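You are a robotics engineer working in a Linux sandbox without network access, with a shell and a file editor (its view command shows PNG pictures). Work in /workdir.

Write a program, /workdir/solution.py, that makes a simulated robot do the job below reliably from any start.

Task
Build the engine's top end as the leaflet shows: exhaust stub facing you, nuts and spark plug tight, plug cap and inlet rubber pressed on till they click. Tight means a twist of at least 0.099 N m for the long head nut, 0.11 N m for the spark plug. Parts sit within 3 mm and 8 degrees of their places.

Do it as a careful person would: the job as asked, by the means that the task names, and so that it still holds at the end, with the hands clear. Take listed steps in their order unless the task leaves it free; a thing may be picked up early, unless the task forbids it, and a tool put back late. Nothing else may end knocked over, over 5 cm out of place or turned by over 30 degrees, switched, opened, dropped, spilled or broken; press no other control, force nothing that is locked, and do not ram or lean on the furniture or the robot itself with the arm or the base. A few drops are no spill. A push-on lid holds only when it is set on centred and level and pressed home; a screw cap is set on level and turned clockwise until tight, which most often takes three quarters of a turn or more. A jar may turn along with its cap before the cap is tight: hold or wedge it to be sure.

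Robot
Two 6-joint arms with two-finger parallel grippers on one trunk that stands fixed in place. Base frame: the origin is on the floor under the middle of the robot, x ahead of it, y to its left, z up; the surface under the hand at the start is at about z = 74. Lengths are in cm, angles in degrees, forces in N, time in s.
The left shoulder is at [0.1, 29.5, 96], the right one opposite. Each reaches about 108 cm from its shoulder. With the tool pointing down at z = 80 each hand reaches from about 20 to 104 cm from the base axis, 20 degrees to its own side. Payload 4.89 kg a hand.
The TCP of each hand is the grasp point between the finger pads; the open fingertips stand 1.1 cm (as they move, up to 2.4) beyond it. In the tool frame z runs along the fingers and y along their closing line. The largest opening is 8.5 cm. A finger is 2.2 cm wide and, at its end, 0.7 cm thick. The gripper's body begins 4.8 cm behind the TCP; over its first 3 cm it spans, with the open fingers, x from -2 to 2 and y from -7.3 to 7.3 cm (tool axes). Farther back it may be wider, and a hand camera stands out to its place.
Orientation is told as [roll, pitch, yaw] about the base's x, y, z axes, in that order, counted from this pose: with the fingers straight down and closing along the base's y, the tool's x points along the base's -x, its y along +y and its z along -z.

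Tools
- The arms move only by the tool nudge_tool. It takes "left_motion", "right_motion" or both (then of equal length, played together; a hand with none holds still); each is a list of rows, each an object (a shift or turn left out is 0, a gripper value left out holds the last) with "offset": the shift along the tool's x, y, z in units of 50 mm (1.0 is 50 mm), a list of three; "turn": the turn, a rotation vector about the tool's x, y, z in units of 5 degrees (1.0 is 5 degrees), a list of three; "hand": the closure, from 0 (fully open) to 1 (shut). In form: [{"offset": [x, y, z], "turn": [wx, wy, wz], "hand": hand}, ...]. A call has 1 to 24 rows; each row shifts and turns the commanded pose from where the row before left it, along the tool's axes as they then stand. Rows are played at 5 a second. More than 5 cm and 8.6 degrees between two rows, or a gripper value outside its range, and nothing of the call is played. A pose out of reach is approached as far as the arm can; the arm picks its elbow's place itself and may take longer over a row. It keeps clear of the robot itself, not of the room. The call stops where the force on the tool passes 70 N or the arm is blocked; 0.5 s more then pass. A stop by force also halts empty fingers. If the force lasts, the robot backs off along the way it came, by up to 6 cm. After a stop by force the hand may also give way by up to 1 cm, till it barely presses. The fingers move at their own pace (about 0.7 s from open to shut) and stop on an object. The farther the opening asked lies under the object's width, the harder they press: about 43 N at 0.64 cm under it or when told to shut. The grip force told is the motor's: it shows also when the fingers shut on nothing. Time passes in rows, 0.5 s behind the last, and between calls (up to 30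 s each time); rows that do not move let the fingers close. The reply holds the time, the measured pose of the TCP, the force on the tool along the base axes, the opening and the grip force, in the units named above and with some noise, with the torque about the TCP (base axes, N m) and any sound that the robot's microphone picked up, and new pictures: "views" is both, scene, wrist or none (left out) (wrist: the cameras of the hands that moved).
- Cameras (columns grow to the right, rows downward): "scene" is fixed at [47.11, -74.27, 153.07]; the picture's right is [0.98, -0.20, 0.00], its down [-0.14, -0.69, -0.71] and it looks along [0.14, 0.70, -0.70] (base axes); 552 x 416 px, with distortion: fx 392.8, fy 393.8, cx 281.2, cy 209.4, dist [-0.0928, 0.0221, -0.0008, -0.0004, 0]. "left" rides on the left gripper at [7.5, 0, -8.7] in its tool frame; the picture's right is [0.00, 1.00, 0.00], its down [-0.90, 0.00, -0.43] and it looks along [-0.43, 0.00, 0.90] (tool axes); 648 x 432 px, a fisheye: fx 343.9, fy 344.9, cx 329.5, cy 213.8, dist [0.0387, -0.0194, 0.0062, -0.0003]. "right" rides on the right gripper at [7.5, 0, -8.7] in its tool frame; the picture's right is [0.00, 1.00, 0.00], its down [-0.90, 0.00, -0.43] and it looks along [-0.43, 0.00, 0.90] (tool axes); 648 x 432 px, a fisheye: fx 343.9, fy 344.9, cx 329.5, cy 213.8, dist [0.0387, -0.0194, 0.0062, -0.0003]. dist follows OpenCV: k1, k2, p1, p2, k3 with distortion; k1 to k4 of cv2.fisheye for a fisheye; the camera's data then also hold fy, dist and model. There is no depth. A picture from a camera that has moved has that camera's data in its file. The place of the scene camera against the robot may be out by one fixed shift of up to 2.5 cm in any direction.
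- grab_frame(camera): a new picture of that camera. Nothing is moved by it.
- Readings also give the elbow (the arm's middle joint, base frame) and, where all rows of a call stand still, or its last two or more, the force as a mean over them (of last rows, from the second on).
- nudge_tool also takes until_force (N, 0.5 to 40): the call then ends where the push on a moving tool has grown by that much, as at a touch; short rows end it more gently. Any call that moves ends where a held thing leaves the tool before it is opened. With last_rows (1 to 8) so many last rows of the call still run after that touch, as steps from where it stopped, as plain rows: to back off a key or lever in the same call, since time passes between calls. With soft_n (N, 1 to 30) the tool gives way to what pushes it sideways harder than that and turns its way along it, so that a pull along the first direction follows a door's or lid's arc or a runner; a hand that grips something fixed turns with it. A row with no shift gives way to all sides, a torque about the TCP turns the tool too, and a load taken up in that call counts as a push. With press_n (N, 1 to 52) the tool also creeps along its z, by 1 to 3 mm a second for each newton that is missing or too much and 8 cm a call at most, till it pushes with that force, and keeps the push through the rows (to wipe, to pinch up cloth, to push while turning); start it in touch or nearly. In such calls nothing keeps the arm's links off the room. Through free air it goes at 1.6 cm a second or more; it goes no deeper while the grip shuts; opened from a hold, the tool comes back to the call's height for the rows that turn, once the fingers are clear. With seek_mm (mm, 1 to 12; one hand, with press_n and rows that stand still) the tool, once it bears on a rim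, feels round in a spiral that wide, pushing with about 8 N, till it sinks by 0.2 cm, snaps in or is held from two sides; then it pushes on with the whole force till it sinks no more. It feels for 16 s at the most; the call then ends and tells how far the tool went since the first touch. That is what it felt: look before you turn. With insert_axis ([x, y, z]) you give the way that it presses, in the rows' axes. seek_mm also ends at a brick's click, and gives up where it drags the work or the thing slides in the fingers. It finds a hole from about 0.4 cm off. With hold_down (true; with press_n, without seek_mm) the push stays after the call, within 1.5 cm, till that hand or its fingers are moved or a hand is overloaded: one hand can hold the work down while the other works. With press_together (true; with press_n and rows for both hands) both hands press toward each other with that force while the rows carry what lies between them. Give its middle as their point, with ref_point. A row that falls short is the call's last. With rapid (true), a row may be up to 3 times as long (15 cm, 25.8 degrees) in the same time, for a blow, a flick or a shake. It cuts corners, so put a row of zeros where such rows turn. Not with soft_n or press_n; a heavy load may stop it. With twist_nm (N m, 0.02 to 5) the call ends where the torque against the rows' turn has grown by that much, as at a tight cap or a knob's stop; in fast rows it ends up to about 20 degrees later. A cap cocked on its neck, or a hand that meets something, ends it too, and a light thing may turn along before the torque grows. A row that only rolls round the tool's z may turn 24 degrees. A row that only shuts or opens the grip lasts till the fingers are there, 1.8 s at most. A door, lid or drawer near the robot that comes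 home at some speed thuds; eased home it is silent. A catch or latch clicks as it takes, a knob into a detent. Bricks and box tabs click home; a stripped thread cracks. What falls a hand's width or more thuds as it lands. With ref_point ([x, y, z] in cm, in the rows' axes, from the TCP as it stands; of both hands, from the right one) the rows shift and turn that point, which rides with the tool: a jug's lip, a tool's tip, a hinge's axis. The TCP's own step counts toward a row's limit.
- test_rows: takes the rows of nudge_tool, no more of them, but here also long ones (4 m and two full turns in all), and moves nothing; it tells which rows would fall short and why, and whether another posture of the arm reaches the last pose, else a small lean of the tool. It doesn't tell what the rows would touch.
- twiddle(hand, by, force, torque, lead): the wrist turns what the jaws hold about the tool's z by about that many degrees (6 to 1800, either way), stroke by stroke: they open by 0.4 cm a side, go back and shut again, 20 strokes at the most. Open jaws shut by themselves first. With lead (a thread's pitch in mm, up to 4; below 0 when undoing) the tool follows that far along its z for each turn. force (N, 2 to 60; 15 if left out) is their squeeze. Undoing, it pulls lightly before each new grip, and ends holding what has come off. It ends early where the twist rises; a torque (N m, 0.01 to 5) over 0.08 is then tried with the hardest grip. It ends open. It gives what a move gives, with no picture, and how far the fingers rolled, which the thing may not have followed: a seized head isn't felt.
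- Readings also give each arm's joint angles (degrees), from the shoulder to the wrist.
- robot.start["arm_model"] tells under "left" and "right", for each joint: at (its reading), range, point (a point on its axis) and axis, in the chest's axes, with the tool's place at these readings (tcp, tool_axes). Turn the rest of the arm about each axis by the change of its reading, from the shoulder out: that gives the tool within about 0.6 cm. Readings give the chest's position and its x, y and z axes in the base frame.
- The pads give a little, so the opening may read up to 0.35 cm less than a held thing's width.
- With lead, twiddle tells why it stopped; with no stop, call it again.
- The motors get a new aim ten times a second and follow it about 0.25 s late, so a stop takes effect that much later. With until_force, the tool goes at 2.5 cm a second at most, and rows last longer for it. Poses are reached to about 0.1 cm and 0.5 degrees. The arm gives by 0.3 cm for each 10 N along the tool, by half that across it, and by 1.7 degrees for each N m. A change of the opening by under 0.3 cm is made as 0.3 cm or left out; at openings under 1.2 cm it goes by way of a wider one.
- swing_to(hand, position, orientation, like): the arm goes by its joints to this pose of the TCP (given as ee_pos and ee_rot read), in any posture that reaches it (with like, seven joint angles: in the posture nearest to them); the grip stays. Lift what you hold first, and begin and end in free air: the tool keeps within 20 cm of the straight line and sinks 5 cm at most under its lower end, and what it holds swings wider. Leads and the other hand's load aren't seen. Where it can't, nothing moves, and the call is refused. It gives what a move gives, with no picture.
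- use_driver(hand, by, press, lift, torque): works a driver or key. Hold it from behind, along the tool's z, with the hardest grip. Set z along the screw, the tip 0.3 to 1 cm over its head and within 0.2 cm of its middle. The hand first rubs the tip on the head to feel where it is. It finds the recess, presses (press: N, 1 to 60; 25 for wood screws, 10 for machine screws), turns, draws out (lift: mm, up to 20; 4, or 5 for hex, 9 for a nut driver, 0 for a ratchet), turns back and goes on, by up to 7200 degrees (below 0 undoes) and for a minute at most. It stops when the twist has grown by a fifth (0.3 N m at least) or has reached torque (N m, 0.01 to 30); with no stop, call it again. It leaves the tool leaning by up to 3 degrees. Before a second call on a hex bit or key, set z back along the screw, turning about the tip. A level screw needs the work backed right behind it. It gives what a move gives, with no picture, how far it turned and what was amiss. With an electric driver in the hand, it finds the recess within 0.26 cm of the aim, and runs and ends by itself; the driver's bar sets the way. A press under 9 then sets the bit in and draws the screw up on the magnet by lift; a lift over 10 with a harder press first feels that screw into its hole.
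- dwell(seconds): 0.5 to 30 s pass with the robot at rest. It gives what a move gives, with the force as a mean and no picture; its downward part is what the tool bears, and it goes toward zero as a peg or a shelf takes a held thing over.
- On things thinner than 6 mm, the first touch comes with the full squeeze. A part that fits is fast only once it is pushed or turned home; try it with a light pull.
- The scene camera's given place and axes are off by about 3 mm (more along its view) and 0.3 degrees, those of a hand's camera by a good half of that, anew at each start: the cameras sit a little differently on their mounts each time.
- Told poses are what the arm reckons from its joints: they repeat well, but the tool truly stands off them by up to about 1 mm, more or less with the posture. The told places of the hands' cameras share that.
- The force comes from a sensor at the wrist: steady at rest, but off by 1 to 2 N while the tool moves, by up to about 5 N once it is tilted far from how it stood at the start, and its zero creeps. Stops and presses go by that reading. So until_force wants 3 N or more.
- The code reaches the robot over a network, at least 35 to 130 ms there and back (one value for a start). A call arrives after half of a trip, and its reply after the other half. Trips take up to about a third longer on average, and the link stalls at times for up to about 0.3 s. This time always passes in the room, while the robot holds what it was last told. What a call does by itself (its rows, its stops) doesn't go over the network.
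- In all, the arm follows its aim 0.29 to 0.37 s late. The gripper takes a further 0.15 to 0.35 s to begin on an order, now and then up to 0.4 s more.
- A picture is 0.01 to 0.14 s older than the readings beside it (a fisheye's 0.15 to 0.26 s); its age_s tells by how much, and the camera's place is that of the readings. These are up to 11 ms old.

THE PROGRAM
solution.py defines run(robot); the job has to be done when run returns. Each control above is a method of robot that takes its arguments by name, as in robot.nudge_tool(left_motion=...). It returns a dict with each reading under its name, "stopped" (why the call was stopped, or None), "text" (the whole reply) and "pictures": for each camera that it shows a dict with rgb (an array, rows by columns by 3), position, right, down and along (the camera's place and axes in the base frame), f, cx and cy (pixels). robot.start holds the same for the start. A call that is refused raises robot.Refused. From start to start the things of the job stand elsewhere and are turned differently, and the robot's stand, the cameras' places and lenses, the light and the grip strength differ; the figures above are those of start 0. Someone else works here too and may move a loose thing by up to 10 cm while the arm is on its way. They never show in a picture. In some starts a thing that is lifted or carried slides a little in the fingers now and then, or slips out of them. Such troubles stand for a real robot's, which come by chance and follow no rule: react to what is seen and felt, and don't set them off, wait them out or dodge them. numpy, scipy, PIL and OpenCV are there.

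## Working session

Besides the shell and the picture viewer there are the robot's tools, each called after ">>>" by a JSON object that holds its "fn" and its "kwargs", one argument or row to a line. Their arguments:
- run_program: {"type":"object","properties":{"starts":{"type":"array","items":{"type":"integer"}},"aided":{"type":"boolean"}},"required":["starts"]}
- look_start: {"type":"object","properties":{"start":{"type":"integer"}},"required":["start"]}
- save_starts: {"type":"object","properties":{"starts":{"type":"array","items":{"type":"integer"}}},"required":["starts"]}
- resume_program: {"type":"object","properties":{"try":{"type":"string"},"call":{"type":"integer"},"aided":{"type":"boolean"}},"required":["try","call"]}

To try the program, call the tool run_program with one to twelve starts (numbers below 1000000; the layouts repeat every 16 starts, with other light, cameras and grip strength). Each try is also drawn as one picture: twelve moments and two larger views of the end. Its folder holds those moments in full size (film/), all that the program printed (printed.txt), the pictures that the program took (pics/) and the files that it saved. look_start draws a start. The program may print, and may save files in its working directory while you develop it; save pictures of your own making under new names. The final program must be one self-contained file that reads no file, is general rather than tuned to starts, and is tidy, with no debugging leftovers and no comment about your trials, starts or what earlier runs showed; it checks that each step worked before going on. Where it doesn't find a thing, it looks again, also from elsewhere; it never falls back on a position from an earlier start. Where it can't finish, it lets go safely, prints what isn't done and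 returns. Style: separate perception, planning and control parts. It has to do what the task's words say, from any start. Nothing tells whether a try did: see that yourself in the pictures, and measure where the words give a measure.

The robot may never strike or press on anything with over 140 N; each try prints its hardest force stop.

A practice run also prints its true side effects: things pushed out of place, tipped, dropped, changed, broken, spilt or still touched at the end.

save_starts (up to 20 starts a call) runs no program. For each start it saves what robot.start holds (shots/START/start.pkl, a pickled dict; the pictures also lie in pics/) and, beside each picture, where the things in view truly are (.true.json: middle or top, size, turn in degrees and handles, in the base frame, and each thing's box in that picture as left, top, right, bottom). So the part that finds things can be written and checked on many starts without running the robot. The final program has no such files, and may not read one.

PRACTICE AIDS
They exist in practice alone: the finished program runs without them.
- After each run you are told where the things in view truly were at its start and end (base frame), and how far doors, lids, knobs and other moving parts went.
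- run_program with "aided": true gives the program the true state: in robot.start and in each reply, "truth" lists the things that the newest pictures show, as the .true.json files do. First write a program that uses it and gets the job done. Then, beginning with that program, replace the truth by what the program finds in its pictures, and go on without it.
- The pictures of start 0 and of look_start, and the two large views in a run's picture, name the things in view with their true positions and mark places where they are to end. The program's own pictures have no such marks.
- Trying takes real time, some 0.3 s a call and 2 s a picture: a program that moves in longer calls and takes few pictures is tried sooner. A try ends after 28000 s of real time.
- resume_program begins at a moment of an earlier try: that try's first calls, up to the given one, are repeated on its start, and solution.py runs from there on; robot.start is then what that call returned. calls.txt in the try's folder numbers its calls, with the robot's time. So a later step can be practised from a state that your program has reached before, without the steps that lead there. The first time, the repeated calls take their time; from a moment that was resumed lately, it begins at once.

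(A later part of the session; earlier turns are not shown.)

```bash
cd /workdir && cat src/h_job.py
```

```text
# ======================================================================================
# Control: handling one part
# ======================================================================================

class Handler:
    """Takes parts up, sets them on the crankcase and puts them down."""

    def __init__(self, crew):
        self.crew, self.world = crew, crew.world
        self.failures = []

    def come_to(self, arm, tool, back, slack=0.35):
        """Brings the open fingers from above down to a pose; draws back if they meet something."""
        way = way_out(tool, back)
        arm.settle(moved(way[2], 1.2 * back))
        for _ in range(2):
            if arm.leans:
                break
            if not arm.slide(way[2], tool, step=0.35, until_force=5)['stopped'] or gap(arm.tool, tool)[0] < slack:
                return
        self.failures.append(tool)
        arm.slide(*way[2:])
        raise Setback('the fingers met something on their way down')

    def misses(self, thing):
        """The failed tool poses at this thing."""
        return [tool for tool in self.failures if np.linalg.norm(tool[:3, 3] - thing.middle) < thing.kind.size / 2 + 2.5]

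    def pick(self, arm, thing, grips):
        """Takes a thing in the first of the grips that the hand can get to, and lifts it."""
        kind, grips = thing.kind, [grip for grip in grips if grip.opening == grips[0].opening]
        grip = grips[self.crew.travel(arm, (way_out(grip.tool, grip.back)[-1] for grip in grips), grips[0].opening)]
        fit = fit_again(thing, arm.look(), self.world)
        if fit.support < 0.55 * thing.support:
            raise Setback(f'the {kind.name} has moved')
        seen = fit.pose @ inverse(thing.pose)
        grip = replace(grip, part=seen @ grip.part, tool=seen @ grip.tool)
        self.come_to(arm, grip.tool, grip.back)
        if grip.shallow:
            arm.slide(moved(arm.aim, -0.5 * Z), step=0.05, until_force=3)
            arm.slide(moved(arm.aim, -0.3 * Z))
        arm.set_width(grip.width - 0.15 if grip.shallow else HANDLES[kind].squeeze * (0.85 if grip.span else 1))
        arm.wait()
        if not arm.grips(grip.width * (0.85 if grip.span else 1), grip.span) or grip.shallow and arm.width < grip.width - 0.09:
            self.failures.append(grip.tool)
            arm.set_width(grip.opening)
            arm.slide(*way_out(grip.tool, grip.back)[2:])
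            raise Setback(f'the fingers missed the {kind.name}')
        self.world.things.remove(thing)
        arm.load = Load(kind, grip, moved(grip.hold, apply(inverse(arm.tool), grip.tool[:3, 3]) * [1, 0, 1]), arm.width)
        way = way_out(arm.tool if grip.shallow else arm.aim, grip.back)
        if grip.shallow:
            arm.slide(way[1], step=0.25)
            arm.set_width(0)
        arm.slide(*way[1:])
        if not grip.span:
            self.check_hold(arm, arm.look())

    def check_hold(self, arm, view):
        """Finds how the part lies in the fingers now."""
        load = arm.load
        if not arm.grips(load.width):
            raise Setback(f'the {load.kind.name} slipped out')
        load.hold = fit_held(load.kind, view, load.hold).pose

    def aim_at(self, arm, place):
        """Brings the held part right above its place; gives the setting and the crankcase as seen from there."""
        load = arm.load
        for _ in range(3):
            settings = settings_for(self.crew.planners(arm), place, self.world.engine, load.hold, load.width, arm.joints)
            hovers = (setting.tool(self.world.engine, place.entry + HOVER, load.hold) for setting in settings)
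            setting = settings[self.crew.travel(arm, hovers)]
            view, planned, engine = arm.look(), load.hold, self.world.engine
            self.check_hold(arm, view)
            engine = sight_engine(view, self.world, [(load.kind.shape, view.tool @ load.hold)]) @ engine
            distance, angle = gap(planned, load.hold)
            if distance < 0.3 and angle < 4:
                arm.settle(setting.tool(engine, place.entry + 0.3, load.hold))
                return setting, engine
        raise Setback(f'the {load.kind.name} keeps sliding in the fingers')

    def lower(self, arm, place, engine):
        """Lowers the held part along its guide, feeling for the way where it catches."""
        def foot():
            return (inverse(engine) @ arm.tool @ arm.load.hold)[:3, 3]

        def height():
            return foot()[2]
        caught = None
        for _ in range(8):
            entering = height() > place.entry - 0.5
            goal = max(place.release, place.entry - 0.8) if entering else place.release
            reply = arm.slide(moved(arm.aim, (goal - height()) * Z), step=0.15 if entering else 0.4, until_force=4 if entering else 6)
            if reply['stopped'] and height() > place.release + place.slack:
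                if caught is not None and caught - height() < 0.15:
                    arm.press(8, 4, seek_mm=3)
                caught = height()
            if not arm.grips(arm.load.width):
                raise Setback(f'the {place.kind.name} slipped out')
            if flat_distance(foot(), place.spot) > 0.8:
                break
            if height() < place.release + place.slack:
                if reply['stopped'] or self.is_guided(arm):
                    return
                break
        arm.slide(moved(arm.aim, (place.entry + HOVER - height()) * Z), step=0.5)
        raise Setback(f'the {place.kind.name} does not go on')

    @staticmethod
    def is_guided(arm):
        """Feels whether something holds the part from the side."""
        start = arm.aim
        reply = arm.slide(start @ shift(y=0.7), step=0.07, until_force=3)
        arm.slide(start)
        return bool(reply['stopped'])

    def let_go(self, arm, opening, back):
        arm.set_width(opening)
        arm.load = None
        arm.slide(moved(arm.aim, 5 * back), step=1.0)

    def put_down(self, arm, grips):
        """Sets the held part down in the first of these grips that the hand can get to; gives the thing."""
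        grip = grips[self.crew.travel(arm, (way_out(grip.tool, grip.back)[-1] for grip in grips))]
        way = way_out(grip.tool, grip.back)
        arm.slide(way[3])
        arm.slide(way[2], moved(grip.tool, -0.6 * Z), step=0.15, until_force=4)
        arm.ease()
        thing = Thing(arm.load.kind, grip.part)
        self.let_go(arm, grip.opening, grip.back)
        self.world.things.append(thing)
        return thing

    def free_places(self, arm):
        """Grips in which the held part could be set down on the bare table, within easy reach."""
        load, shoulder = arm.load, arm.kinematics.points[0]
        handy = shoulder + 65 * unit((arm.tool[:3, 3] - shoulder) * [1, 1, 0])
        spots = free_spots(self.world, handy, load.kind.size / 2)[:30:5]
        grips = [grip for spot in spots for grip in grips_at(spot, load.kind, load.grip, load.hold)]
        return clear_grips(self.crew.planners(arm), grips, arm.joints)

    def shove(self, thing):
        """Pushes a part that no grip gets at to where it has more room."""
        arm, shoves = self.crew.best_arm(lambda arm: shoves_for(self.crew.planners(arm, [thing]), self.world, thing, arm.joints))
        shoves = shunning(shoves[:200], self.failures)
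        shove = shoves[self.crew.travel(arm, (way_out(shove.tool, shove.back)[-1] for shove in shoves), 0.0)]
        self.come_to(arm, shove.tool, shove.back)
        self.failures.append(shove.tool)
        if thing.kind.flat:
            arm.slide(moved(arm.aim, -0.6 * Z), step=0.05, until_force=4)
            arm.slide(moved(arm.aim, -0.12 * Z))
        arm.slide(moved(arm.aim, shove.sweep), step=0.4, until_force=12)
        thing.pose = moved(thing.pose, (arm.tool[:3, 3] - shove.tool[:3, 3]) * [1, 1, 0])
        arm.slide(*way_out(arm.aim, shove.back)[1:])


# ======================================================================================
# Control: pressing and screwing a part home
# ======================================================================================

class Fastener:
    """Presses and screws home the parts that sit in their places."""

    def __init__(self, crew, handler):
        self.crew, self.world, self.handler = crew, crew.world, handler

    def come_to(self, arm, options, tool_of, opening, slack=0.35):
        """Brings the fingers to the first option that they can get to; gives it and the shift seen from there."""
        ways = (way_out(tool_of(option), option.back)[-1] for option in options)
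        option = options[self.crew.travel(arm, ways, opening)]
        seen = sight_engine(arm.look(), self.world)
        self.handler.come_to(arm, seen @ tool_of(option), option.back, slack)
        return option, seen

    def fasten(self, thing):
        if thing.kind in THREADS:
            self.screw(thing)
        elif thing.kind is DOWEL:
            self.seat_dowel(thing)
        elif thing.kind in SNAPPING:
            self.press_on_top(thing)

    def press_till_click(self, arm, forces):
        """Presses down, harder each time; tells whether something clicked."""
        clicks = self.crew.link.clicks
        for force in forces:
            if self.crew.link.clicks == clicks:
                arm.press(force)
        return self.crew.link.clicks > clicks

    def press_on_top(self, thing):
        """Presses on a part's top with the fingertips until it clicks."""
        arm, pushes = self.crew.best_arm(lambda arm: pushes_for(self.crew.planners(arm, [thing]), thing, arm.joints))
        self.come_to(arm, pushes, lambda push: push.tool, pushes[0].opening, slack=2.0)
        clicks = self.crew.link.clicks
        touched = arm.slide(moved(arm.aim, -3.0 * Z), step=0.2, until_force=4)['stopped']
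        clicked = self.crew.link.clicks > clicks or touched and self.press_till_click(arm, (15, 30, 52))
        arm.slide(moved(arm.aim, 5 * Z))
        if not touched:
            raise Missing
        if not clicked:
            raise Setback(f'the {thing.kind.name} does not click')

    def seat_dowel(self, thing):
        """Works a dowel into the mouth of its seat, presses on its rim astride the stud and feels whether it is home."""
        grips = shunning(seated_grips(thing), self.handler.failures)
        arm, grips = self.crew.best_arm(lambda arm: clear_grips(self.crew.planners(arm, [thing]), grips, arm.joints))
        grips = [grip for grip in grips if grip.opening == grips[0].opening]
        grip, seen = self.come_to(arm, grips, lambda grip: grip.tool, grips[0].opening)
        home = moved(seen @ grip.tool, DOWEL_OVERLAP * Z)
        arm.set_width(0)
        felt = arm.grips(grip.width)
        if felt:
            arm.press(14, 4, seek_mm=2)
            arm.ease()
        arm.set_width(grip.opening)
        arm.settle(moved(home, 0.8 * Z))
        arm.set_width(ASTRIDE_STUD)
        for force in (30, 40, 52):
            arm.press(force)
        proud, astride = arm.tool[2, 3] - home[2, 3], arm.width < grip.width - 0.1
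        arm.ease()
        self.handler.let_go(arm, grip.opening, grip.back)
        if proud < -0.8 and not felt:
            raise Missing
        if proud > 0.15 or not astride:
            self.handler.failures.append(grip.tool)
            raise Setback('the dowel stands proud of its seat')

    def screw(self, thing):
        """Turns a part down its thread, stroke by stroke, until it is tight."""
        thread = THREADS[thing.kind]
        arm, strokes = self.crew.best_arm(lambda arm: strokes_for(self.crew.planners(arm, [thing]), thing.pose, thread, arm.joints))
        stroke, seen = self.come_to(arm, strokes, lambda stroke: stroke.tool(0), thread.opening)
        try:
            Spanner(arm, replace(stroke, axis=seen @ stroke.axis), thread).turn_until_tight()
        finally:
            self.handler.let_go(arm, thread.opening, Z)


class Spanner:
    """Uses the fingers as a spanner on a part's flats."""

    TIGHT = 0.16  # N m, well above what the job asks
    MOST_TURNS = 10

    def __init__(self, arm, stroke, thread):
        self.arm, self.stroke, self.thread = arm, stroke, thread
        self.shut, self.open = {'hand': 1.0}, {'hand': arm.closure(thread.opening)}

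    def swing(self, degrees, pace=24.0):
        """Rows that take the tool round the part; only an upright tool may go fast."""
        count = math.ceil(abs(degrees) / (pace if self.stroke.upright else min(pace, 8.3)))
        return [self.arm.row(self.stroke.tool(0), self.stroke.tool(degrees / max(count, 1)))] * count

    def go_back(self):
        arm = self.arm
        arm.play([self.open] + self.swing(-self.stroke.angle_of(arm.aim)))
        arm.trim()
        arm.slide(self.stroke.tool(0))

    def twist(self):
        return self.arm.twist(self.stroke.axis[:3, 3])

    def turn_until_tight(self):
        arm, sweep = self.arm, self.stroke.sweep
        self.start_thread()
        for _ in range(round(self.MOST_TURNS * 360 / (2 * sweep))):
            rows = [self.shut] + self.swing(sweep, self.thread.pace) + [self.open] + self.swing(-sweep)
            if arm.play(2 * rows, twist_nm=0.1)['stopped']:
                self.go_back()
                if self.tighten():
                    return
                self.go_back()
        raise Setback('the thread does not take hold')

    def start_thread(self):
        """A first slow stroke that bears lightly on the part."""
        arm = self.arm
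        arm.set_width(0)
        if arm.width < 0.7 * self.thread.flats:
            raise Missing
        if not arm.grips(1.08 * self.thread.flats):
            raise Setback('the fingers missed the flats')
        arm.play(arm.rows([moved(arm.aim, -0.1 * Z)]) + self.swing(self.stroke.sweep, 8.0), twist_nm=0.1)
        self.go_back()

    def tighten(self):
        """Turns on in small steps, over one flat at the most; tells whether the part bore the full twist."""
        arm, slack, twists = self.arm, self.twist(), []
        arm.set_width(0)
        for _ in range(17):
            arm.play(self.swing(4))
            twists.append(self.twist() - slack)
            if len(twists) > 1 and np.mean(twists[-2:]) > self.TIGHT:
                return True
            if len(twists) > 3 and max(twists) < 0.04 and arm.width < self.thread.flats + 0.04:
                break
        return False


# ======================================================================================
# The job
# ======================================================================================

AWKWARD = 4.0  # the cost of a grip from which on a part is better pushed clear first


class Job:
    """Goes through the leaflet's steps."""

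    def __init__(self, robot):
        self.world = World(TABLE)
        self.crew = Crew(Link(robot), self.world)
        self.scout = Scout(self.crew)
        self.handler = Handler(self.crew)
        self.fastener = Fastener(self.crew, self.handler)
        self.steps = list(LEAFLET_STEPS)

    def run(self):
        try:
            self.scout.begin()
            self.build()
            print('The top end is built.')
        except Setback as setback:
            print(f'Stopped: {setback}. Not done: {", ".join(place.kind.name for place in self.steps)}.')
        for arm in self.crew.arms:
            with contextlib.suppress(Setback):
                self.crew.park(arm)

    def build(self):
        while self.steps:
            self.install(self.steps[0])
            self.steps.pop(0)

    def install(self, place):
        for _ in range(3):
            thing, clicked = self.persist(25, lambda: self.set_on(self.fetch(place), place))
            try:
                return None if clicked else self.persist(5, lambda: self.fastener.fasten(thing))
            except Missing:
                self.world.things.remove(thing)
                self.scout.note_lost(thing.kind, thing.middle)
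        raise Setback(f'the {place.kind.name} does not stay in its place')

    def persist(self, attempts, step):
        """Tries a step until it works, with empty hands each time."""
        for left in reversed(range(attempts)):
            try:
                return step()
            except Setback as setback:
                self.free_hands()
                if not left:
                    raise
                print(f'Trying again: {setback}.')

    def free_hands(self):
        """Puts down what a hand holds; a part that has slipped out is to be looked for below the hand."""
        for arm in self.crew.arms:
            for _ in range(3):
                if arm.load and arm.grips(arm.load.width):
                    with contextlib.suppress(Setback):
                        self.handler.put_down(arm, self.handler.free_places(arm)[:5] + [arm.load.grip])
            if arm.load:
                self.scout.note_lost(arm.load.kind, apply(arm.tool @ arm.load.hold, (0, 0, 0)))
                if arm.grips(arm.load.width):
                    arm.slide(moved(arm.aim, (self.world.table - arm.aim[2, 3]) * Z), step=0.4, until_force=4)
                self.handler.let_go(arm, arm.load.width + 0.9, Z)

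    def plan(self, thing, place, moving=True):
        """The better arm for a thing, its grips, and whether they bring the thing straight to its place."""
        floor, failures = float(self.world.floor(thing.middle)), self.handler.failures

        def clear(grips):
            return {arm: clear_grips(self.crew.planners(arm, [thing]), shunning(grips, failures), arm.joints) for arm in self.crew.arms}
        fitting = clear(grips_of(thing, floor))
        plans = {arm: direct_grips(self.crew.planners(arm, [thing]), grips, place, self.world.engine, arm.joints)
                 for arm, grips in fitting.items()}
        direct = any(plans.values())
        if not direct and moving:
            plans = clear(list(moving_grips(thing))) if thing.kind.radius else fitting
        arm = min(plans, key=lambda arm: (plans[arm][0].cost if plans[arm] else np.inf,
                                          flat_distance(arm.kinematics.points[0], thing.middle)))
        return arm, plans[arm], direct

    def fetch(self, place):
        """Takes up a part for this place, after moving it if it lies awkwardly; gives the arm that holds it."""
        thing = self.scout.likeliest(place.kind)
        for _ in range(4):
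            thing = self.scout.close_up(self.plan(thing, place)[0], thing)
            arm, grips, direct = self.plan(thing, place)
            misses = len(self.handler.misses(thing))
            if not grips or grips[0].cost > AWKWARD or misses % 4 == 3:
                with contextlib.suppress(Setback):
                    self.handler.shove(thing)
                    continue
            if not grips or misses % 9 == 8:
                self.handler.failures.append(pose(thing.middle))
                self.scout.give_up(thing)
                raise Setback(f'the {thing.kind.name} cannot be taken there')
            self.handler.pick(arm, thing, grips)
            if direct:
                return arm
            options = self.handler.free_places(arm)
            suited = (grip for grip in options[:24:3] if self.plan(Thing(thing.kind, grip.part), place, False)[2])
            thing = self.handler.put_down(arm, [*itertools.islice(suited, 1), *options])
        raise Setback(f'the {thing.kind.name} can only be held in the wrong way')

    def set_on(self, arm, place):
        """Brings the held part into its place and lets go of it; gives the thing, and whether it has clicked home."""
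        kind = place.kind
        setting, engine = self.handler.aim_at(arm, place)
        clicks = self.crew.link.clicks
        self.handler.lower(arm, place, engine)
        clicked = kind in SNAPPING and (self.crew.link.clicks > clicks or self.fastener.press_till_click(arm, (8, 15)))
        self.handler.let_go(arm, setting.opening, setting.back)
        thing = Thing(kind, self.world.engine @ shift(z=place.seat) @ setting.frame, fitted=True)
        self.world.things.append(thing)
        return thing, clicked


def run(robot):
    Job(robot).run()
```

```bash
cd /workdir && cat src/f_control.py; ls runs | tail -15; cat dev/lg.py; cat dev/trace.py
```

```text
# ======================================================================================
# Control: the link to the robot, one arm with its gripper and camera, and both arms
# ======================================================================================

class Setback(Exception):
    """A step did not go as it was meant to."""


class Missing(Exception):
    """A part that was let go in its place is not there."""


class Link:
    """Calls the robot, keeps its newest readings and counts the clicks that it hears."""

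    def __init__(self, robot):
        self.robot, self.readings, self.clicks = robot, dict(robot.start), 0

    def call(self, name, **arguments):
        try:
            reply = getattr(self.robot, name)(**arguments)
        except self.robot.Refused as refusal:
            raise Setback(f'{name} was refused: {refusal}') from None
        self.readings.update(reply)
        heard = ' '.join(line for line in reply['text'].splitlines() if line.startswith('heard'))
        self.clicks += 'snap' in heard or 'click' in heard
        return reply


@dataclass
class Load:
    kind: Kind
    grip: Grip        # how and where it was taken
    hold: np.ndarray  # its pose in the tool frame
    width: float


class Arm:
    ROWS = 24

    def __init__(self, link, side):
        self.link, self.side = link, side
        start = link.readings
        chest = pose(start['chest position'], np.array(start['chest axes']).T)
        self.kinematics = Kinematics(start['arm_model'][side], chest)
        shoulder = self.kinematics.points[0]
        self.parked = self.kinematics.solve(pose(shoulder * [1, 1.1, 1] + (38, 0, 16)) @ DOWN)[0]
        self.mount = CAMERA_MOUNT
        self.aim = self.tool
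        self.load = None

    def reading(self, name):
        return np.array(self.link.readings[f'{self.side}_{name}'], float)

    @property
    def tool(self):
        spin = Rotation.from_euler('xyz', self.reading('ee_rot'), degrees=True).as_matrix()
        return pose(self.reading('ee_pos'), spin) @ DOWN

    @property
    def joints(self):
        return self.reading('joint angles')[self.kinematics.real]

    @property
    def width(self):
        return float(self.reading('width'))

    @property
    def force(self):
        return self.reading('contact_force')

    @property
    def leans(self):
        """Whether the last reply told that a link of the arm bore on something."""
        return 'leant on' in self.link.readings['text']

    def grips(self, width, widest=0.0):
        """Whether the jaws bear on something about this wide, or up to `widest`."""
        play = 0.33 + 0.04 * width
        return width - play < self.width < max(width, widest) + play and self.reading('grasp_force') > 0.5

    @staticmethod
    def closure(width):
        return float(np.interp(width, [0, 0.83, 1.73, 2.52, 4.25, 6.44, 8.53], [1, 0.9, 0.8, 0.7, 0.5, 0.25, 0]))

    @staticmethod
    def row(start, end):
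        step = inverse(start) @ end
        spin = Rotation.from_matrix(step[:3, :3]).as_rotvec(degrees=True)
        return {'offset': (step[:3, 3] / 5).round(8).tolist(), 'turn': (spin / 5).round(8).tolist()}

    def rows(self, tools):
        return [self.row(start, end) for start, end in zip([self.aim, *tools], tools)]

    def play(self, rows, **options):
        """Plays rows until they are through or the robot stops; gives the last reply."""
        reply = None
        for first in range(0, len(rows), self.ROWS):
            batch = rows[first:first + self.ROWS]
            reply = self.link.call('nudge_tool', **{f'{self.side}_motion': batch}, **options)
            for row in batch:
                spin = Rotation.from_rotvec(5 * np.array(row.get('turn', (0, 0, 0))), degrees=True).as_matrix()
                self.aim = self.aim @ pose(5 * np.array(row.get('offset', (0, 0, 0))), spin)
            if reply['stopped'] or 'press_n' in options:
                self.aim = self.tool
                break
        return reply

    def trim(self):
        """Draws the reckoned aim toward the measured pose; for a tool that is at rest in free air."""
        distance, angle = gap(self.aim, self.tool)
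        self.aim = blend(self.aim, self.tool, 1.0 if distance > 0.2 or angle > 0.5 else 0.35)

    @staticmethod
    def steps(start, target, step, spin=7.5):
        distance, angle = gap(start, target)
        count = max(1, math.ceil(distance / step), math.ceil(angle / spin))
        return [blend(start, target, (k + 1) / count) for k in range(count)]

    def slide(self, *targets, step=1.5, **options):
        """Goes straight from pose to pose; gives the reply."""
        tools = [self.aim]
        for target in targets:
            tools += self.steps(tools[-1], target, step)
        return self.play(self.rows(tools[1:]), **options)

    def settle(self, target, within=0.05, tries=3):
        """Comes down onto a pose, anew if the joints, which stick a little, leave the tool beside it."""
        self.slide(target)
        for _ in range(tries):
            self.trim()
            if flat_distance(self.tool[:3, 3], target[:3, 3]) < within and gap(self.tool, target)[0] < 0.12:
                break
            self.slide(moved(target, 0.4 * Z), target)

    def follow(self, route, target, width=None):
        """Goes through the postures of a route and on to the pose `target`; jaws close first, or open last."""
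        self.trim()
        tools = [self.aim]
        for start, end in zip(route, route[1:]):
            fine = self.kinematics.tools(np.linspace(start, end, 60))
            distance, angle = np.sum([gap(a, b) for a, b in zip(fine, fine[1:])], 0)
            count = math.ceil(max(distance / 3.6, angle / 6.5, np.abs(end - start)[:3].max() / 6)) + 1
            shares = np.cumsum(np.r_[0.5, np.ones(count - 1), 0.5]) / count
            for tool in self.kinematics.tools(start + shares[:, None] * (end - start)):
                tools += self.steps(tools[-1], tool, 4.8, 8.4)
        rows = self.rows(tools[1:] + self.steps(tools[-1], target, 4.8, 8.4))
        if width is not None and width < self.width:
            rows[0]['hand'] = self.closure(width)
        elif width is not None:
            rows.append({'hand': self.closure(width)})
        reply = self.play(rows)
        self.trim()
        if not reply['stopped'] and 0.4 < gap(self.tool, target)[0] < 2:
            reply = self.slide(target)
        if reply['stopped'] or gap(self.tool, target)[0] > 1:
            raise Setback(f'the {self.side} arm did not get through ({reply["stopped"]})')

    def set_width(self, width):
        return self.play([{'hand': self.closure(width)}, {}])

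    def press(self, force, rows=8, **options):
        """Pushes straight down; gives the reply."""
        return self.play([{}] * rows, press_n=force, insert_axis=(self.tool[:3, :3].T @ -Z).tolist(), **options)

    def ease(self):
        """Takes the push off a tool that bears on something."""
        for _ in range(4):
            if self.force[2] > 4:
                self.slide(moved(self.aim, 0.035 * self.force[2] * Z))
        self.aim = self.tool

    def wait(self, seconds=0.5):
        return self.link.call('dwell', seconds=seconds)

    def twist(self, point):
        """The torque on the tool about the upright through a point."""
        return float(self.reading('wrist_torque')[2] + np.cross((self.tool[:3, 3] - point) / 100, self.force)[2])

    def look(self):
        """A picture taken at rest."""
        self.wait()
        picture = self.link.call('grab_frame', camera=self.side)['pictures'][self.side]
        axes = nearest_rotation(np.array([picture['right'], picture['down'], picture['along']]).T)
        tool = pose(self.reading('ee_pos'), axes @ CAMERA_MOUNT[:3, :3].T)
        return View(picture, tool @ self.mount, tool, self.width)


class Crew:
    """Moves the two arms among the things on the table: one at a time, while the other is parked."""

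    def __init__(self, link, world):
        self.link, self.world = link, world
        self.arms = [Arm(link, side) for side in ('left', 'right')]

    def other(self, arm):
        return self.arms[arm is self.arms[0]]

    def nearest(self, point):
        return min(self.arms, key=lambda arm: flat_distance(arm.kinematics.points[0], point))

    def planner(self, arm, widths, things, floor=None, parking=False):
        other = self.other(arm)
        centres, radii = other.kinematics.body(other.joints if parking else other.parked, hand_spheres(FULL_OPENING)[-6:])
        placed = [(thing.kind.shape, thing.pose) for thing in things]
        return Planner(arm.kinematics, np.vstack([hand_spheres(width) for width in widths]),
                       Obstacles(floor or self.world.table, placed, centres[0], radii + 2))

    def planners(self, arm, without=()):
        """Gives planners for some openings among the large things, or among the small ones."""
        things = [thing for thing in self.world.things if thing not in without]
        return lambda widths, small: self.planner(arm, widths, [thing for thing in things if thing.small == small],
                                                  self.world.table - 10 * small)

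    def travel(self, arm, tools, width=None, floor=None, parking=False):
        """Goes to the first of these tool poses to which there is a free way, and gives its index."""
        if not parking:
            self.park(self.other(arm))
        planner = self.planner(arm, [min(arm.width, width or arm.width)], self.world.things, floor, parking)
        if arm.load:
            planner.hand = np.vstack([planner.hand, load_spheres(arm.load.kind, arm.load.hold)])
        for index, tool in enumerate(itertools.islice(tools, 6)):
            route = planner.route(arm.joints, arm.kinematics.solve(tool)[0])
            if route:
                arm.follow(route, tool, width)
                return index
        raise Setback(f'the {arm.side} arm has no free way')

    def best_arm(self, plan):
        """The arm for which `plan` gives the cheapest options, and those options."""
        plans = [(options[0].cost, arm.side, arm, options) for arm in self.arms for options in [plan(arm)] if options]
        if not plans:
            raise Setback('neither hand gets to the part')
        return min(plans)[2:]

    def park(self, arm):
        if np.abs(arm.joints - arm.parked).max() > 3:
            self.travel(arm, arm.kinematics.tools(arm.parked), parking=True)
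032_start48
033_start46
033_start48
034_start32
034_start33
034_start34
034_start35
034_start36
034_start37
034_start38
034_start40
034_start41
034_start43
034_start44
034_start45
"""lg.py RUN from to [d(ots)] [width] : lines of a log between two call numbers, capped"""
import sys,glob,re
L=open(glob.glob(f'/workdir/runs/{sys.argv[1]}*/log.txt')[0]).read().split('\n'); a,b=int(sys.argv[2]),int(sys.argv[3]); dots='d' in sys.argv[4:5]; w=int(sys.argv[5]) if len(sys.argv)>5 else 150
out=[]
for l in L:
    m=re.match(r' *(\d+) +[\d.]+ (.*)',l)
    if m and a<=int(m[1])<=b and (dots or not m[2].startswith('   .')) and not m[2].startswith('   route'): out.append(m[1]+' '+re.sub(' +',' ',re.sub(r'hardest press.*|the commanded pose.*','',m[2]))[:w])
print('\n'.join(out[:45])+('\n...' if len(out)>45 else ''))


# ---- dev tracing (never part of the final program)
import pickle, time as _time, traceback
np.set_printoptions(precision=2, suppress=True, linewidth=200)
_LOG = open('log.txt', 'w'); _S = {'n': 0, 'views': 0, 'link': None, 'job': None}
def log(*a):
    t = _S['link'].readings.get('time', 0) if _S['link'] else 0
    print('%4d %6.1f' % (_S['n'], t), *a, file=_LOG, flush=True)
def _short(r):
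    t = r['text']
    keep = [l for l in t.split('\n') if not any(l.startswith(k) for k in ('left_', 'right_', 'left joints', 'right joints', 'chest', 'time', 'stops'))]
    return ' | '.join(keep).replace("the force on the tool changed by as much as was asked; the commanded pose now lies on the row's line, as far along as the tool got", 'TOUCH')[:260]
_call = Link.call
def call(self, name, **kw):
    _S['link'] = self; r = _call(self, name, **kw); _S['n'] += 1
    side = 'left' if 'left_motion' in kw else 'right' if 'right_motion' in kw else None
    txt = _short(r) if name != 'grab_frame' else ''
    if side and (len(kw) > 1 or txt or any('hand' in row for row in kw[side + '_motion'])):
        log('   .', side[0], len(kw[side + '_motion']), {k: v for k, v in kw.items() if k not in (side + '_motion', 'insert_axis')} or '', np.array(r[side + '_ee_pos']), 'w', r[side + '_width'], 'g', r[side + '_grasp_force'], 'F', np.array(r[side + '_contact_force']), 'Tz', r[side + '_wrist_torque'][2], txt)
    elif 'heard' in txt: log('   .', name, txt)
    if name == 'grab_frame': _S['pic'] = r['pictures'][kw['camera']]
    return r
Link.call = call
_look = Arm.look
def look(self):
    v = _look(self); _S['views'] += 1; v.n = _S['views']; p = _S['pic']
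    d = dict(jpg=cv2.imencode('.png', np.asarray(p['rgb'], np.uint8))[1], f=p['f'], fy=p['fy'], cx=p['cx'], cy=p['cy'], dist=p['dist'], camera=v.camera, tool=v.tool, width=v.width, side=self.side)
    if _S['job']: d['world'] = [(t.kind.name, t.pose, t.fitted) for t in _S['job'].world.things]
    if self.load: d['load'] = self.load.kind.name, self.load.hold
    with open('views.pkl', 'ab') as f: pickle.dump(d, f)
    return v
Arm.look = look
def _pose(p): return '%s z%s y%.0f' % (p[:3, 3], p[:3, 2], heading(p[:3, 0]))
def _wrap(owner, name, after=None, before=None):
    f = owner[name] if isinstance(owner, dict) else getattr(owner, name)
    def g(*a, **k):
        if before: log(before(*a, **k))
        r = f(*a, **k)
        if after: log(after(r, *a, **k))
        return r
    if isinstance(owner, dict): owner[name] = g
    else: setattr(owner, name, g)
_G = globals()
_wrap(_G, 'detect', lambda r, kind, m, *a: 'detect %s v%s: ' % (kind.name, [v.n for v in m.views][-2:]) + '; '.join('%s c%.2f s%.2f%s' % (t.middle, t.contrast, t.support, ' z%.2f' % t.pose[2, 2] if kind.height else '') for t in r))
_wrap(_G, 'fit_again', lambda r, t, v, w: 'again v%d s%.2f/%.2f d%s' % (v.n, r.support, t.support, r.pose[:3, 3] - t.pose[:3, 3]))
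_wrap(_G, 'fit_held', lambda r, k, v, h: 'held v%d s%.2f n%d d%s a%.1f' % (v.n, r.support, r.count, r.pose[:3, 3] - h[:3, 3], angle_between(r.pose[:3, 2], h[:3, 2])))
_wrap(_G, 'sight_engine', lambda r, v, w, *a: 'engine v%d d%s at %s' % (v.n, (r @ w.engine)[:2, 3] - w.engine[:2, 3], w.engine[:2, 3]))
#_wrap(_G, 'fit_on_engine', lambda r, p, f, vs, w: 'ON v%d %s s%.2f n%d off%s lean%.1f' % (vs[-1].n, p.kind.name, r.support, r.count, r.pose[:3, 3] - (*p.spot, p.seat), angle_between(r.pose[:3, 2], Z)))
_wrap(Job, 'plan', lambda r, j, t, p, *a: 'plan %s %s' % (r[0].side, ('cost %.2f lean %.0f open %.1f direct %s' % (r[1][0].cost, angle_between(r[1][0].tool[:3, 2], -Z), r[1][0].opening, r[2])) if r[1] else 'NONE'))
_wrap(Job, 'install', before=lambda j, p: '==== %s %s' % (p.kind.name, p.spot))
_wrap(Handler, 'aim_at', lambda r, h, arm, p: 'aimed lean %.0f err %s' % (angle_between(arm.tool[:3, 2], -Z), (inverse(r[1]) @ arm.tool @ arm.load.hold)[:3, 3] - (*p.spot, p.entry + .3)))
_wrap(Handler, 'lower', lambda r, h, arm, p, e: 'lowered %s' % ((inverse(e) @ arm.tool @ arm.load.hold)[:3, 3] - (*p.spot, 0)))
_wrap(Handler, 'put_down', lambda r, *a: 'put down ' + _pose(r.pose))
_wrap(Spanner, 'twist', lambda r, s: 'twist %.3f w%.2f' % (r, s.arm.width))
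_wrap(Spanner, 'tighten', lambda r, s: 'tightened %s' % r)
for _n in ('press_on_top', 'seat_dowel', 'screw'): _wrap(Fastener, _n, lambda r, *a, n=_n: 'done %s %s' % (n, r), lambda *a, n=_n: '-- ' + n)
_follow = Arm.follow
def follow(self, route, target, width=None):
    try: _follow(self, route, target, width)
    except Setback: log('   route', np.array(route).round(0).tolist(), 'target', _pose(target), 'at', _pose(self.tool), self.joints); raise
Arm.follow = follow
_init = Setback.__init__
def _setback(self, *a): _init(self, *a); log('SETBACK', *a)
Setback.__init__ = _setback
def run(robot):
    t0 = _time.time(); job = _S['job'] = Job(robot)
    try: job.run()
    except Exception: log(traceback.format_exc()); print(traceback.format_exc()[-700:])
    print('calls', _S['n'], 'views', _S['views'], 'real %.0f cpu %.0f' % (_time.time() - t0, _time.process_time()))
_wrap(_G, 'detect_aloft', lambda r, k, vs, w: 'aloft %s v%s: %s' % (k.name, [v.n for v in vs], r and '%s z%.2f s%.2f' % (r.middle, r.pose[2, 2], r.support)))
_wrap(Handler, 'shove', lambda r, h, t: 'shoved to %s' % t.middle, lambda h, t: '-- shove %s' % t.middle)
_wrap(Handler, 'pick', before=lambda h, a, t, g: '-- pick %s z%.2f%s' % (t.middle, t.pose[2, 2], ' shallow' * int(g[0].shallow)))
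```

```bash
cd /workdir && cat src/b_shapes.py
```

```text
# ======================================================================================
# What the hand and the things of the job look like
# ======================================================================================

DOWN = pose(axes=np.diag([-1.0, 1.0, -1.0]))
CAMERA_MOUNT = pose((7.5, 0, -8.7)) @ turn(Y, -25.5) @ turn(Z, 90)
FULL_OPENING = 8.53


def fingertip(width):
    """How far the fingertips stand beyond the TCP at this opening."""
    return float(np.interp(width, [0, 1.7, 2.5, 3.4, 4.25, 5.4, 6.44, 7.5, 8.53],
                           [2.42, 2.44, 2.41, 2.35, 2.26, 2.08, 1.85, 1.53, 1.1]))


def open_pad_edges():
    """The sharp edges of the fully open fingers, against which a hand camera's seat is measured."""
    lines = []
    for s in (-1, 1):
        lines += [Line((1.1, s * 4.421, -2.5), (1.1, s * 4.421, 0.6), X, s * Y, -1),
                  Line((1.1, s * 4.935, -2.5), (1.1, s * 4.935, -0.4), X, s * Y, 1),
                  Line((1.1, s * 4.515, -2.584), (1.1, s * 4.815, -2.584), X, -Z, 1),
                  Line((-1.1, s * 4.275, -2.3), (-1.1, s * 4.275, 0.6), X, -s * Y, -1),
                  Line((-0.7, s * 4.265, 1.153), (0.7, s * 4.265, 1.153), X, Z, -1),
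                  Line((1.0, s * 4.315, 0.964), (1.0, s * 4.515, 0.964), X, Z, -1)]
    return Shape(lines, 0.05)


@functools.lru_cache(maxsize=None)
def hand_shape(width):
    """The fingers, their links and the gripper's body as the hand's own camera sees them."""
    tip, half = fingertip(width), width / 2
    pieces = [Prism(rectangle(-2.0, 2.0, -7.3, 7.3), -9.0, -5.6, edges='')]
    for s in (-1, 1):
        pieces += [Prism(rectangle(-1.1, 1.1, *sorted((s * half, s * (half + 0.75)))), tip - 3.75, tip, edges=''),
                   Prism(rectangle(-0.8, 0.8, *sorted((s * half, s * (half + 1.4)))), tip - 4.5, tip - 0.6, edges=''),
                   Prism(rectangle(-1.95, 1.95, *sorted((s * (half + 0.2), s * (half + 3.4)))), -8.0, tip - 3.7, edges='')]
    return Shape(pieces)


def hand_spheres(width):
    """Spheres (x, y, z, radius in the tool frame) that cover the fingers, the gripper and its camera."""
    tip, half = fingertip(width), width / 2
    finger = [(x, half + 0.38, tip - 0.38 - 0.7 * k, 0.38) for x in (-0.72, 0, 0.72) for k in range(5)]
    finger += [(x, half + y, tip, 0.0) for x in (-1.1, 1.1) for y in (0, 0.75)]
    finger += [(0, half + 0.7, tip - 1.4, 0.8), (0, half + 0.9, tip - 2.6, 0.95), (0, half + 1.4, tip - 4.0, 1.3),
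               (0, half + 2.4, tip - 5.2, 1.3), (0, 5.7, -6.9, 1.4), (0, 5.6, -8.6, 1.4)]
    finger += [(x, (half + 0.75) * k + 1.3 * (1 - k), (tip - 4.45) * k - 7.7 * (1 - k), 0.8)
               for x in (-1.2, 1.2) for k in (1, 0.7, 0.4)]
    finger += [(0, 1.3, -6.8, 2.0), (0, 3.6, -7.3, 2.0)]
    body = [(0, 0, -11.2, 4.0), (0, 0, -14.5, 4.2), (0, 0, -17.5, 4.2), (-3.9, 0, -10, 2.0), (4.5, 0, -10.5, 2.0), (7.9, 0, -9.7, 2.4)]
    return np.array(finger + [(x, -y, z, r) for x, y, z, r in finger] + body, float)


STUDS = [(-2.9, 2.9), (2.9, -2.9), (2.9, 2.9), (-2.9, -2.9)]
DOWEL_STUDS = STUDS[:2]
STUD_TOP, DECK, PISTON_TOP = 23.67, 13.8, 18.65
SPIGOT, SPIGOT_TOP, SPIGOT_FOOT = (0.0, -9.82), 13.19, 12.0
PLATE_TOP, BOARD_TOP, RAIL_TOP = 0.78, 0.9, 1.7
PLATE = rectangle(-6.03, 6.03, -14.87, 7.85)
SLAB, RAIL = rectangle(-14.52, 14.52, -12, 12), -4.02
WASHER_SPOTS = (-8.25, -2.75, 2.75, 8.25)
LEAFLET_LEAN = 61.6


def engine_shape():
    """The crankcase on its plate; the origin is on the table under the piston."""
    def along_x(y, z):
        return shift(0, y, z) @ turn(Y, 90)
    pieces = [Prism(rounded_square(8.84, 1.0), DECK - 0.6, DECK, edges='t'),
              Prism(circle(1.96), DECK, PISTON_TOP, edges='ts'),
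              Prism(circle(1.05, *SPIGOT), SPIGOT_FOOT, SPIGOT_TOP, edges='ts'), Mark(circle(0.86, *SPIGOT), SPIGOT_TOP),
              Prism(circle(2.05, *SPIGOT), SPIGOT_FOOT - 1.5, SPIGOT_FOOT, edges=''),
              Prism(PLATE, 0, PLATE_TOP, edges='t'),
              Prism(rectangle(-4.1, 4.1, -4.1, 4.1), 8, DECK - 0.6, edges=''),
              Prism(circle(5.8), -4.0, 4.0, place=along_x(0, 7.13), edges='s'),
              Prism(circle(4.4), -4.95, 4.95, place=along_x(0, 7.13), edges='tb', tone=-1),
              Prism(circle(4.6), -3.4, 3.4, place=along_x(-8.67, 6.68))]
    for stud in STUDS:
        pieces += [Prism(circle(0.37, *stud, 16), DECK, STUD_TOP - 0.35, edges='s'),
                   Prism(circle(0.37, *stud, 16), STUD_TOP - 0.35, STUD_TOP, taper=0.81, edges='ts')]
    pieces += [Prism(rectangle(-4.65, 4.65, y - 0.7, y + 0.7), PLATE_TOP, 4.05, edges='') for y in (-9.95, 3.05)]
    bolts = [Prism(circle(5.6, corners=12), -4.4, 4.4, place=along_x(0, 7.13)),
             Prism(circle(4.2, corners=12), -3.85, 3.85, place=along_x(-8.67, 6.68))]
    bolts += [Prism(circle(0.55, x, y, 6), PLATE_TOP, 1.25) for x in (-5.05, 5.05) for y in (-13.9, 6.9)]
    return Shape(pieces, guards=bolts)


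def board_shape():
    """The board with the washers' rail, a block and some pegs."""
    pegs = [(3.0, y, 0.28) for y in WASHER_SPOTS] + [(-10.45, 2.9, 0.28), (-10.45, 8.4, 0.28), (10.55, 2.0, 0.45)]
    return Shape([Prism(SLAB, 0, BOARD_TOP, edges='t'),
                  Prism(rectangle(RAIL - 0.39, RAIL + 0.39, -10, 10), BOARD_TOP, RAIL_TOP, edges='t'),
                  Prism(rectangle(9.3, 11.8, 7.25, 9.75), BOARD_TOP, 2.5, edges='ts'), Mark(circle(0.71, 10.55, 8.5), 2.5)]
                 + [Prism(circle(r, x, y, 8), BOARD_TOP, RAIL_TOP, edges='') for x, y, r in pegs], 0.5)


def rack_shape():
    return Shape([Prism(rectangle(-6, 6, -13.5, 13.5), 0, BOARD_TOP, edges='t')]
                 + [Prism(rectangle(x - 0.38, x + 0.38, -12.5, 12.5), BOARD_TOP, RAIL_TOP, edges='t') for x in (-1.6, 1.6)], 0.5)


def leaflet_shape():
    """The leaflet on its stand; the origin is the middle of its lower edge."""
    return Shape([Prism(rectangle(0, 30.6, -21.2, 21.2), -6, 0, place=turn(Y, -LEAFLET_LEAN), tone=1, edges='t')], 1.0)


def gasket_shape(side, bore, hole, tone):
    return Shape([Prism(rounded_square(side, 1.0), 0, 0.2, tone=tone, edges='t'), Mark(circle(bore), 0.2, -tone)]
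                 + [Mark(circle(hole, *stud), 0.2) for stud in STUDS])


def barrel_shape():
    stub = shift(z=2.7) @ turn(Y, -90)
    return Shape([Prism(rounded_square(8.05, 1.05), 6.65, 6.8, tone=1, edges='t'), Mark(circle(2.0), 6.8),
                  Prism(rounded_square(9.6, 1.27), 0.2, 6.65, edges='t'),
                  Prism(circle(1.65), 6.7, 7.3, place=stub), Prism(circle(1.35), 4.8, 6.7, place=stub, edges='s')]
                 + [Mark(circle(0.58, *stud), 6.8) for stud in STUDS])


def head_shape():
    pieces = [Prism(rounded_square(9.6, 1.2), 0, 1.2), Prism(circle(1.4), 1.2, 2.56, edges='ts'), Mark(circle(0.71), 2.56)]
    pieces += [Mark(circle(0.44, *stud), 1.2) for stud in STUDS]
    for s in (-1, 1):
        fins = [rectangle(-3.67, 3.67, s * 4.5 - 0.12, s * 4.5 + 0.12)]
        fins += [rectangle(*sorted((s * 2.0, s * 4.68)), y - 0.12, y + 0.12) for y in (-1.2, 0, 1.2)]
        pieces += [Prism(fin, 1.2, 2.54, edges='ts') for fin in fins]
    return Shape(pieces)


def tube_shape(outline, bore, height, tone, squash=(1, 1)):
    inner = circle(bore) * squash
    return Shape([Prism(outline * squash, 0, height, tone=tone), Mark(inner, height, 0), Mark(inner, 0, 0, facing=-1)], 0.1)


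def washer_shape():
    return Shape([Prism(circle(0.89), 0, 0.2, edges='t'), Mark(circle(0.45), 0.2, 0)], 0.1)


def cap_shape():
    return Shape([Prism(circle(1.03), 0, 4.24, tone=1, edges='bs'), Mark(circle(0.63), 0, facing=-1),
                  Prism(circle(1.03), 4.24, 4.8, taper=0.54, tone=1, edges='ts')], 0.1)


def plug_shape():
    return Shape([Prism(circle(0.5), 0, 0.3, taper=1.32, edges='bs'), Prism(circle(0.66), 0.3, 1.2, edges='s'),
                  Prism(circle(0.95), 1.2, 1.65, edges='bs'), Prism(hexagon(2.1), 1.65, 2.6),
                  Prism(circle(0.57), 2.6, 5.2, tone=1, edges='ts'), Prism(circle(0.15, corners=12), 5.2, 5.9, edges='ts')], 0.1)


def lying(length, radius):
    """The pose of a rod that lies along x, from the spot under its middle."""
    return shift(z=radius) @ turn(Y, 90) @ shift(z=-length / 2)


@dataclass(frozen=True, eq=False)
class Kind:
    """A sort of thing. Its origin is the middle of the end that goes on first, and z points up once it is fitted."""
    name: str
    shape: Shape
    cue: callable                     # how like it a colour (light, red, yellow) is, from 0 to 1
    patch: np.ndarray                 # the outline of that colour from above ...
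    patch_height: float               # ... at this height
    yaws: range                       # the turns in which that outline is tried
    period: float = 360.0             # the thing looks the same when turned by this much
    height: float = 0.0               # given for the parts
    radius: float = 0.0               # given for the small parts, which may lie on their sides
    tint: tuple = (0.33, 0.34, 0.33)  # the colour channel in which its edges' tones hold
    hole: float = 0.0                 # the radius of a hole in the patch
    rigour: int = 1                   # how much its edges count against its colour

    @property
    def size(self):
        return np.ptp(self.shape.box, axis=0).max()

    @property
    def little(self):
        return self.size < 7

    @property
    def flat(self):
        return 0 < self.height < 0.5


def blue(light, red, yellow):
    return ramp(-red - yellow, 0.25, 0.5)


def wooden(light, red, yellow):
    return ramp(np.maximum(yellow, -red), 0.05, 0.14) * ramp(light, -0.15, 0.05)


def bright(light, red, yellow):
    return ramp(light, 0.1, 0.5) * ramp(-yellow, -0.12, 0.02)


def steely(light, red, yellow):
    return ramp(light - 2 * yellow, -0.2, 0.6)


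def dark(light, red, yellow):
    return ramp(-light, 0.1, 0.8) * ramp(yellow, -0.28, -0.14)


def speck(light, red, yellow):
    dents = cv2.morphologyEx(light, cv2.MORPH_BLACKHAT, cv2.getStructuringElement(cv2.MORPH_ELLIPSE, (17, 17)))
    return ramp(cv2.dilate(dents, np.ones((3, 3))), 0.1, 0.7) * ramp(yellow, -0.32, -0.18)


def green(light, red, yellow):
    return ramp(0.7 * yellow - red, 0.2, 0.4)


def coppery(light, red, yellow):
    orange = ramp(red, 0.14, 0.3) * ramp(yellow - red, -0.15, 0)
    return np.maximum(orange, ramp(light - yellow, 0.1, 0.5) * ramp(red, -0.03, 0.01))


def greyish(light, red, yellow):
    return (np.abs(light) < 0.4) & (np.abs(red) < 0.06) & (np.abs(yellow) < 0.08)


def brassy(light, red, yellow):
    return ramp(yellow - 1.5 * np.maximum(red - 0.12, 0), 0.24, 0.45)


def scarlet(light, red, yellow):
    return ramp(red, 0.45, 0.7)


ROUND, SQUARE, OBLONG, HALF_TURN, FACING = range(1), range(0, 90, 6), range(0, 180, 15), range(0, 180, 4), range(-20, 21, 4)
ENGINE = Kind('crankcase', engine_shape(), blue, PLATE, PLATE_TOP, FACING)
LEAFLET = Kind('leaflet', leaflet_shape(), bright, rectangle(0, 2, -21.2, 21.2), 0.3, FACING)
BOARD = Kind('washer board', board_shape(), wooden, SLAB, BOARD_TOP, HALF_TURN)
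RACK = Kind('gasket rack', rack_shape(), wooden, rectangle(-6, 6, -13.5, 13.5), BOARD_TOP, HALF_TURN, 180)
GREEN = Kind('green gasket', gasket_shape(8.8, 2.15, 0.635, 1), green, rounded_square(8.8, 1), 0.2, SQUARE, 90, 0.2, 0, (-1, 1, 0))
COPPER = Kind('copper gasket', gasket_shape(8.0, 2.05, 0.446, 0), coppery, rounded_square(8, 1), 0.2, SQUARE, 90, 0.2)
BARREL = Kind('barrel', barrel_shape(), bright, rounded_square(8.05, 1), 6.8, SQUARE, 360, 6.8)
HEAD = Kind('head', head_shape(), bright, rounded_square(9.6, 1.2), 1.2, SQUARE, 180, 2.56)
WASHER = Kind('washer', washer_shape(), steely, circle(0.8), 0.2, ROUND, 1, 0.2, hole=0.45, rigour=2)
RUBBER = Kind('inlet rubber', tube_shape(circle(1.8), 1.23, 3.0, -1), dark, circle(1.8), 1.8, ROUND, 1, 3.0, 1.8)
SQUEEZED_RUBBER = tube_shape(circle(1.8), 1.23, 3.0, -1, (1, 0.89))
DOWEL = Kind('dowel', tube_shape(circle(0.59), 0.425, 1.6, 0), speck, circle(0.7), 0.7, ROUND, 1, 1.6, 0.59)
NUT = Kind('head nut', tube_shape(hexagon(1.3), 0.4, 2.8, 1), brassy, rectangle(-1.4, 1.4, -0.7, 0.7), 0.7, OBLONG, 60,
           2.8, 0.65, (0.5, 0.5, -1))
PLUG = Kind('spark plug', plug_shape(), bright, rectangle(-1.7, 1.7, -0.6, 0.6), 1.1, OBLONG, 60, 5.9, 1.05)
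CAP = Kind('plug cap', cap_shape(), scarlet, rectangle(-2.4, 2.4, -1, 1), 1.1, OBLONG, 1, 4.8, 1.03, (1, -0.5, -0.5))


@dataclass(frozen=True, eq=False)
class Place:
    """Where a part belongs on the crankcase. The heights are those of the part's foot."""
    kind: Kind
    spot: tuple
    entry: float     # here it meets what guides it
    release: float   # here it is let go
    seat: float      # here it is home
    slack: float     # this much above `release` it is as good as down


MIDDLE = (0.0, 0.0)
LEAFLET_STEPS = [Place(RUBBER, SPIGOT, SPIGOT_TOP, SPIGOT_FOOT, SPIGOT_FOOT, 0.75),
                 *(Place(DOWEL, stud, STUD_TOP, 14.7, 13.3, 0.5) for stud in DOWEL_STUDS),
                 Place(GREEN, MIDDLE, STUD_TOP, PISTON_TOP + 0.45, DECK, 0.5),
                 Place(BARREL, MIDDLE, STUD_TOP, 13.9, 14.0, 0.5),
                 Place(COPPER, MIDDLE, STUD_TOP, 21.15, 20.8, 0.3),
                 Place(HEAD, MIDDLE, STUD_TOP, 20.9, 21.0, 0.4),
                 *(Place(WASHER, stud, STUD_TOP, 22.85, 22.2, 0.25) for stud in STUDS),
                 *(Place(NUT, stud, STUD_TOP, 22.9, 22.4, 0.45) for stud in STUDS),
                 Place(PLUG, MIDDLE, 23.56, 22.6, 22.36, 0.65),
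                 Place(CAP, MIDDLE, 28.26, 25.0, 25.0, 1.5)]
```

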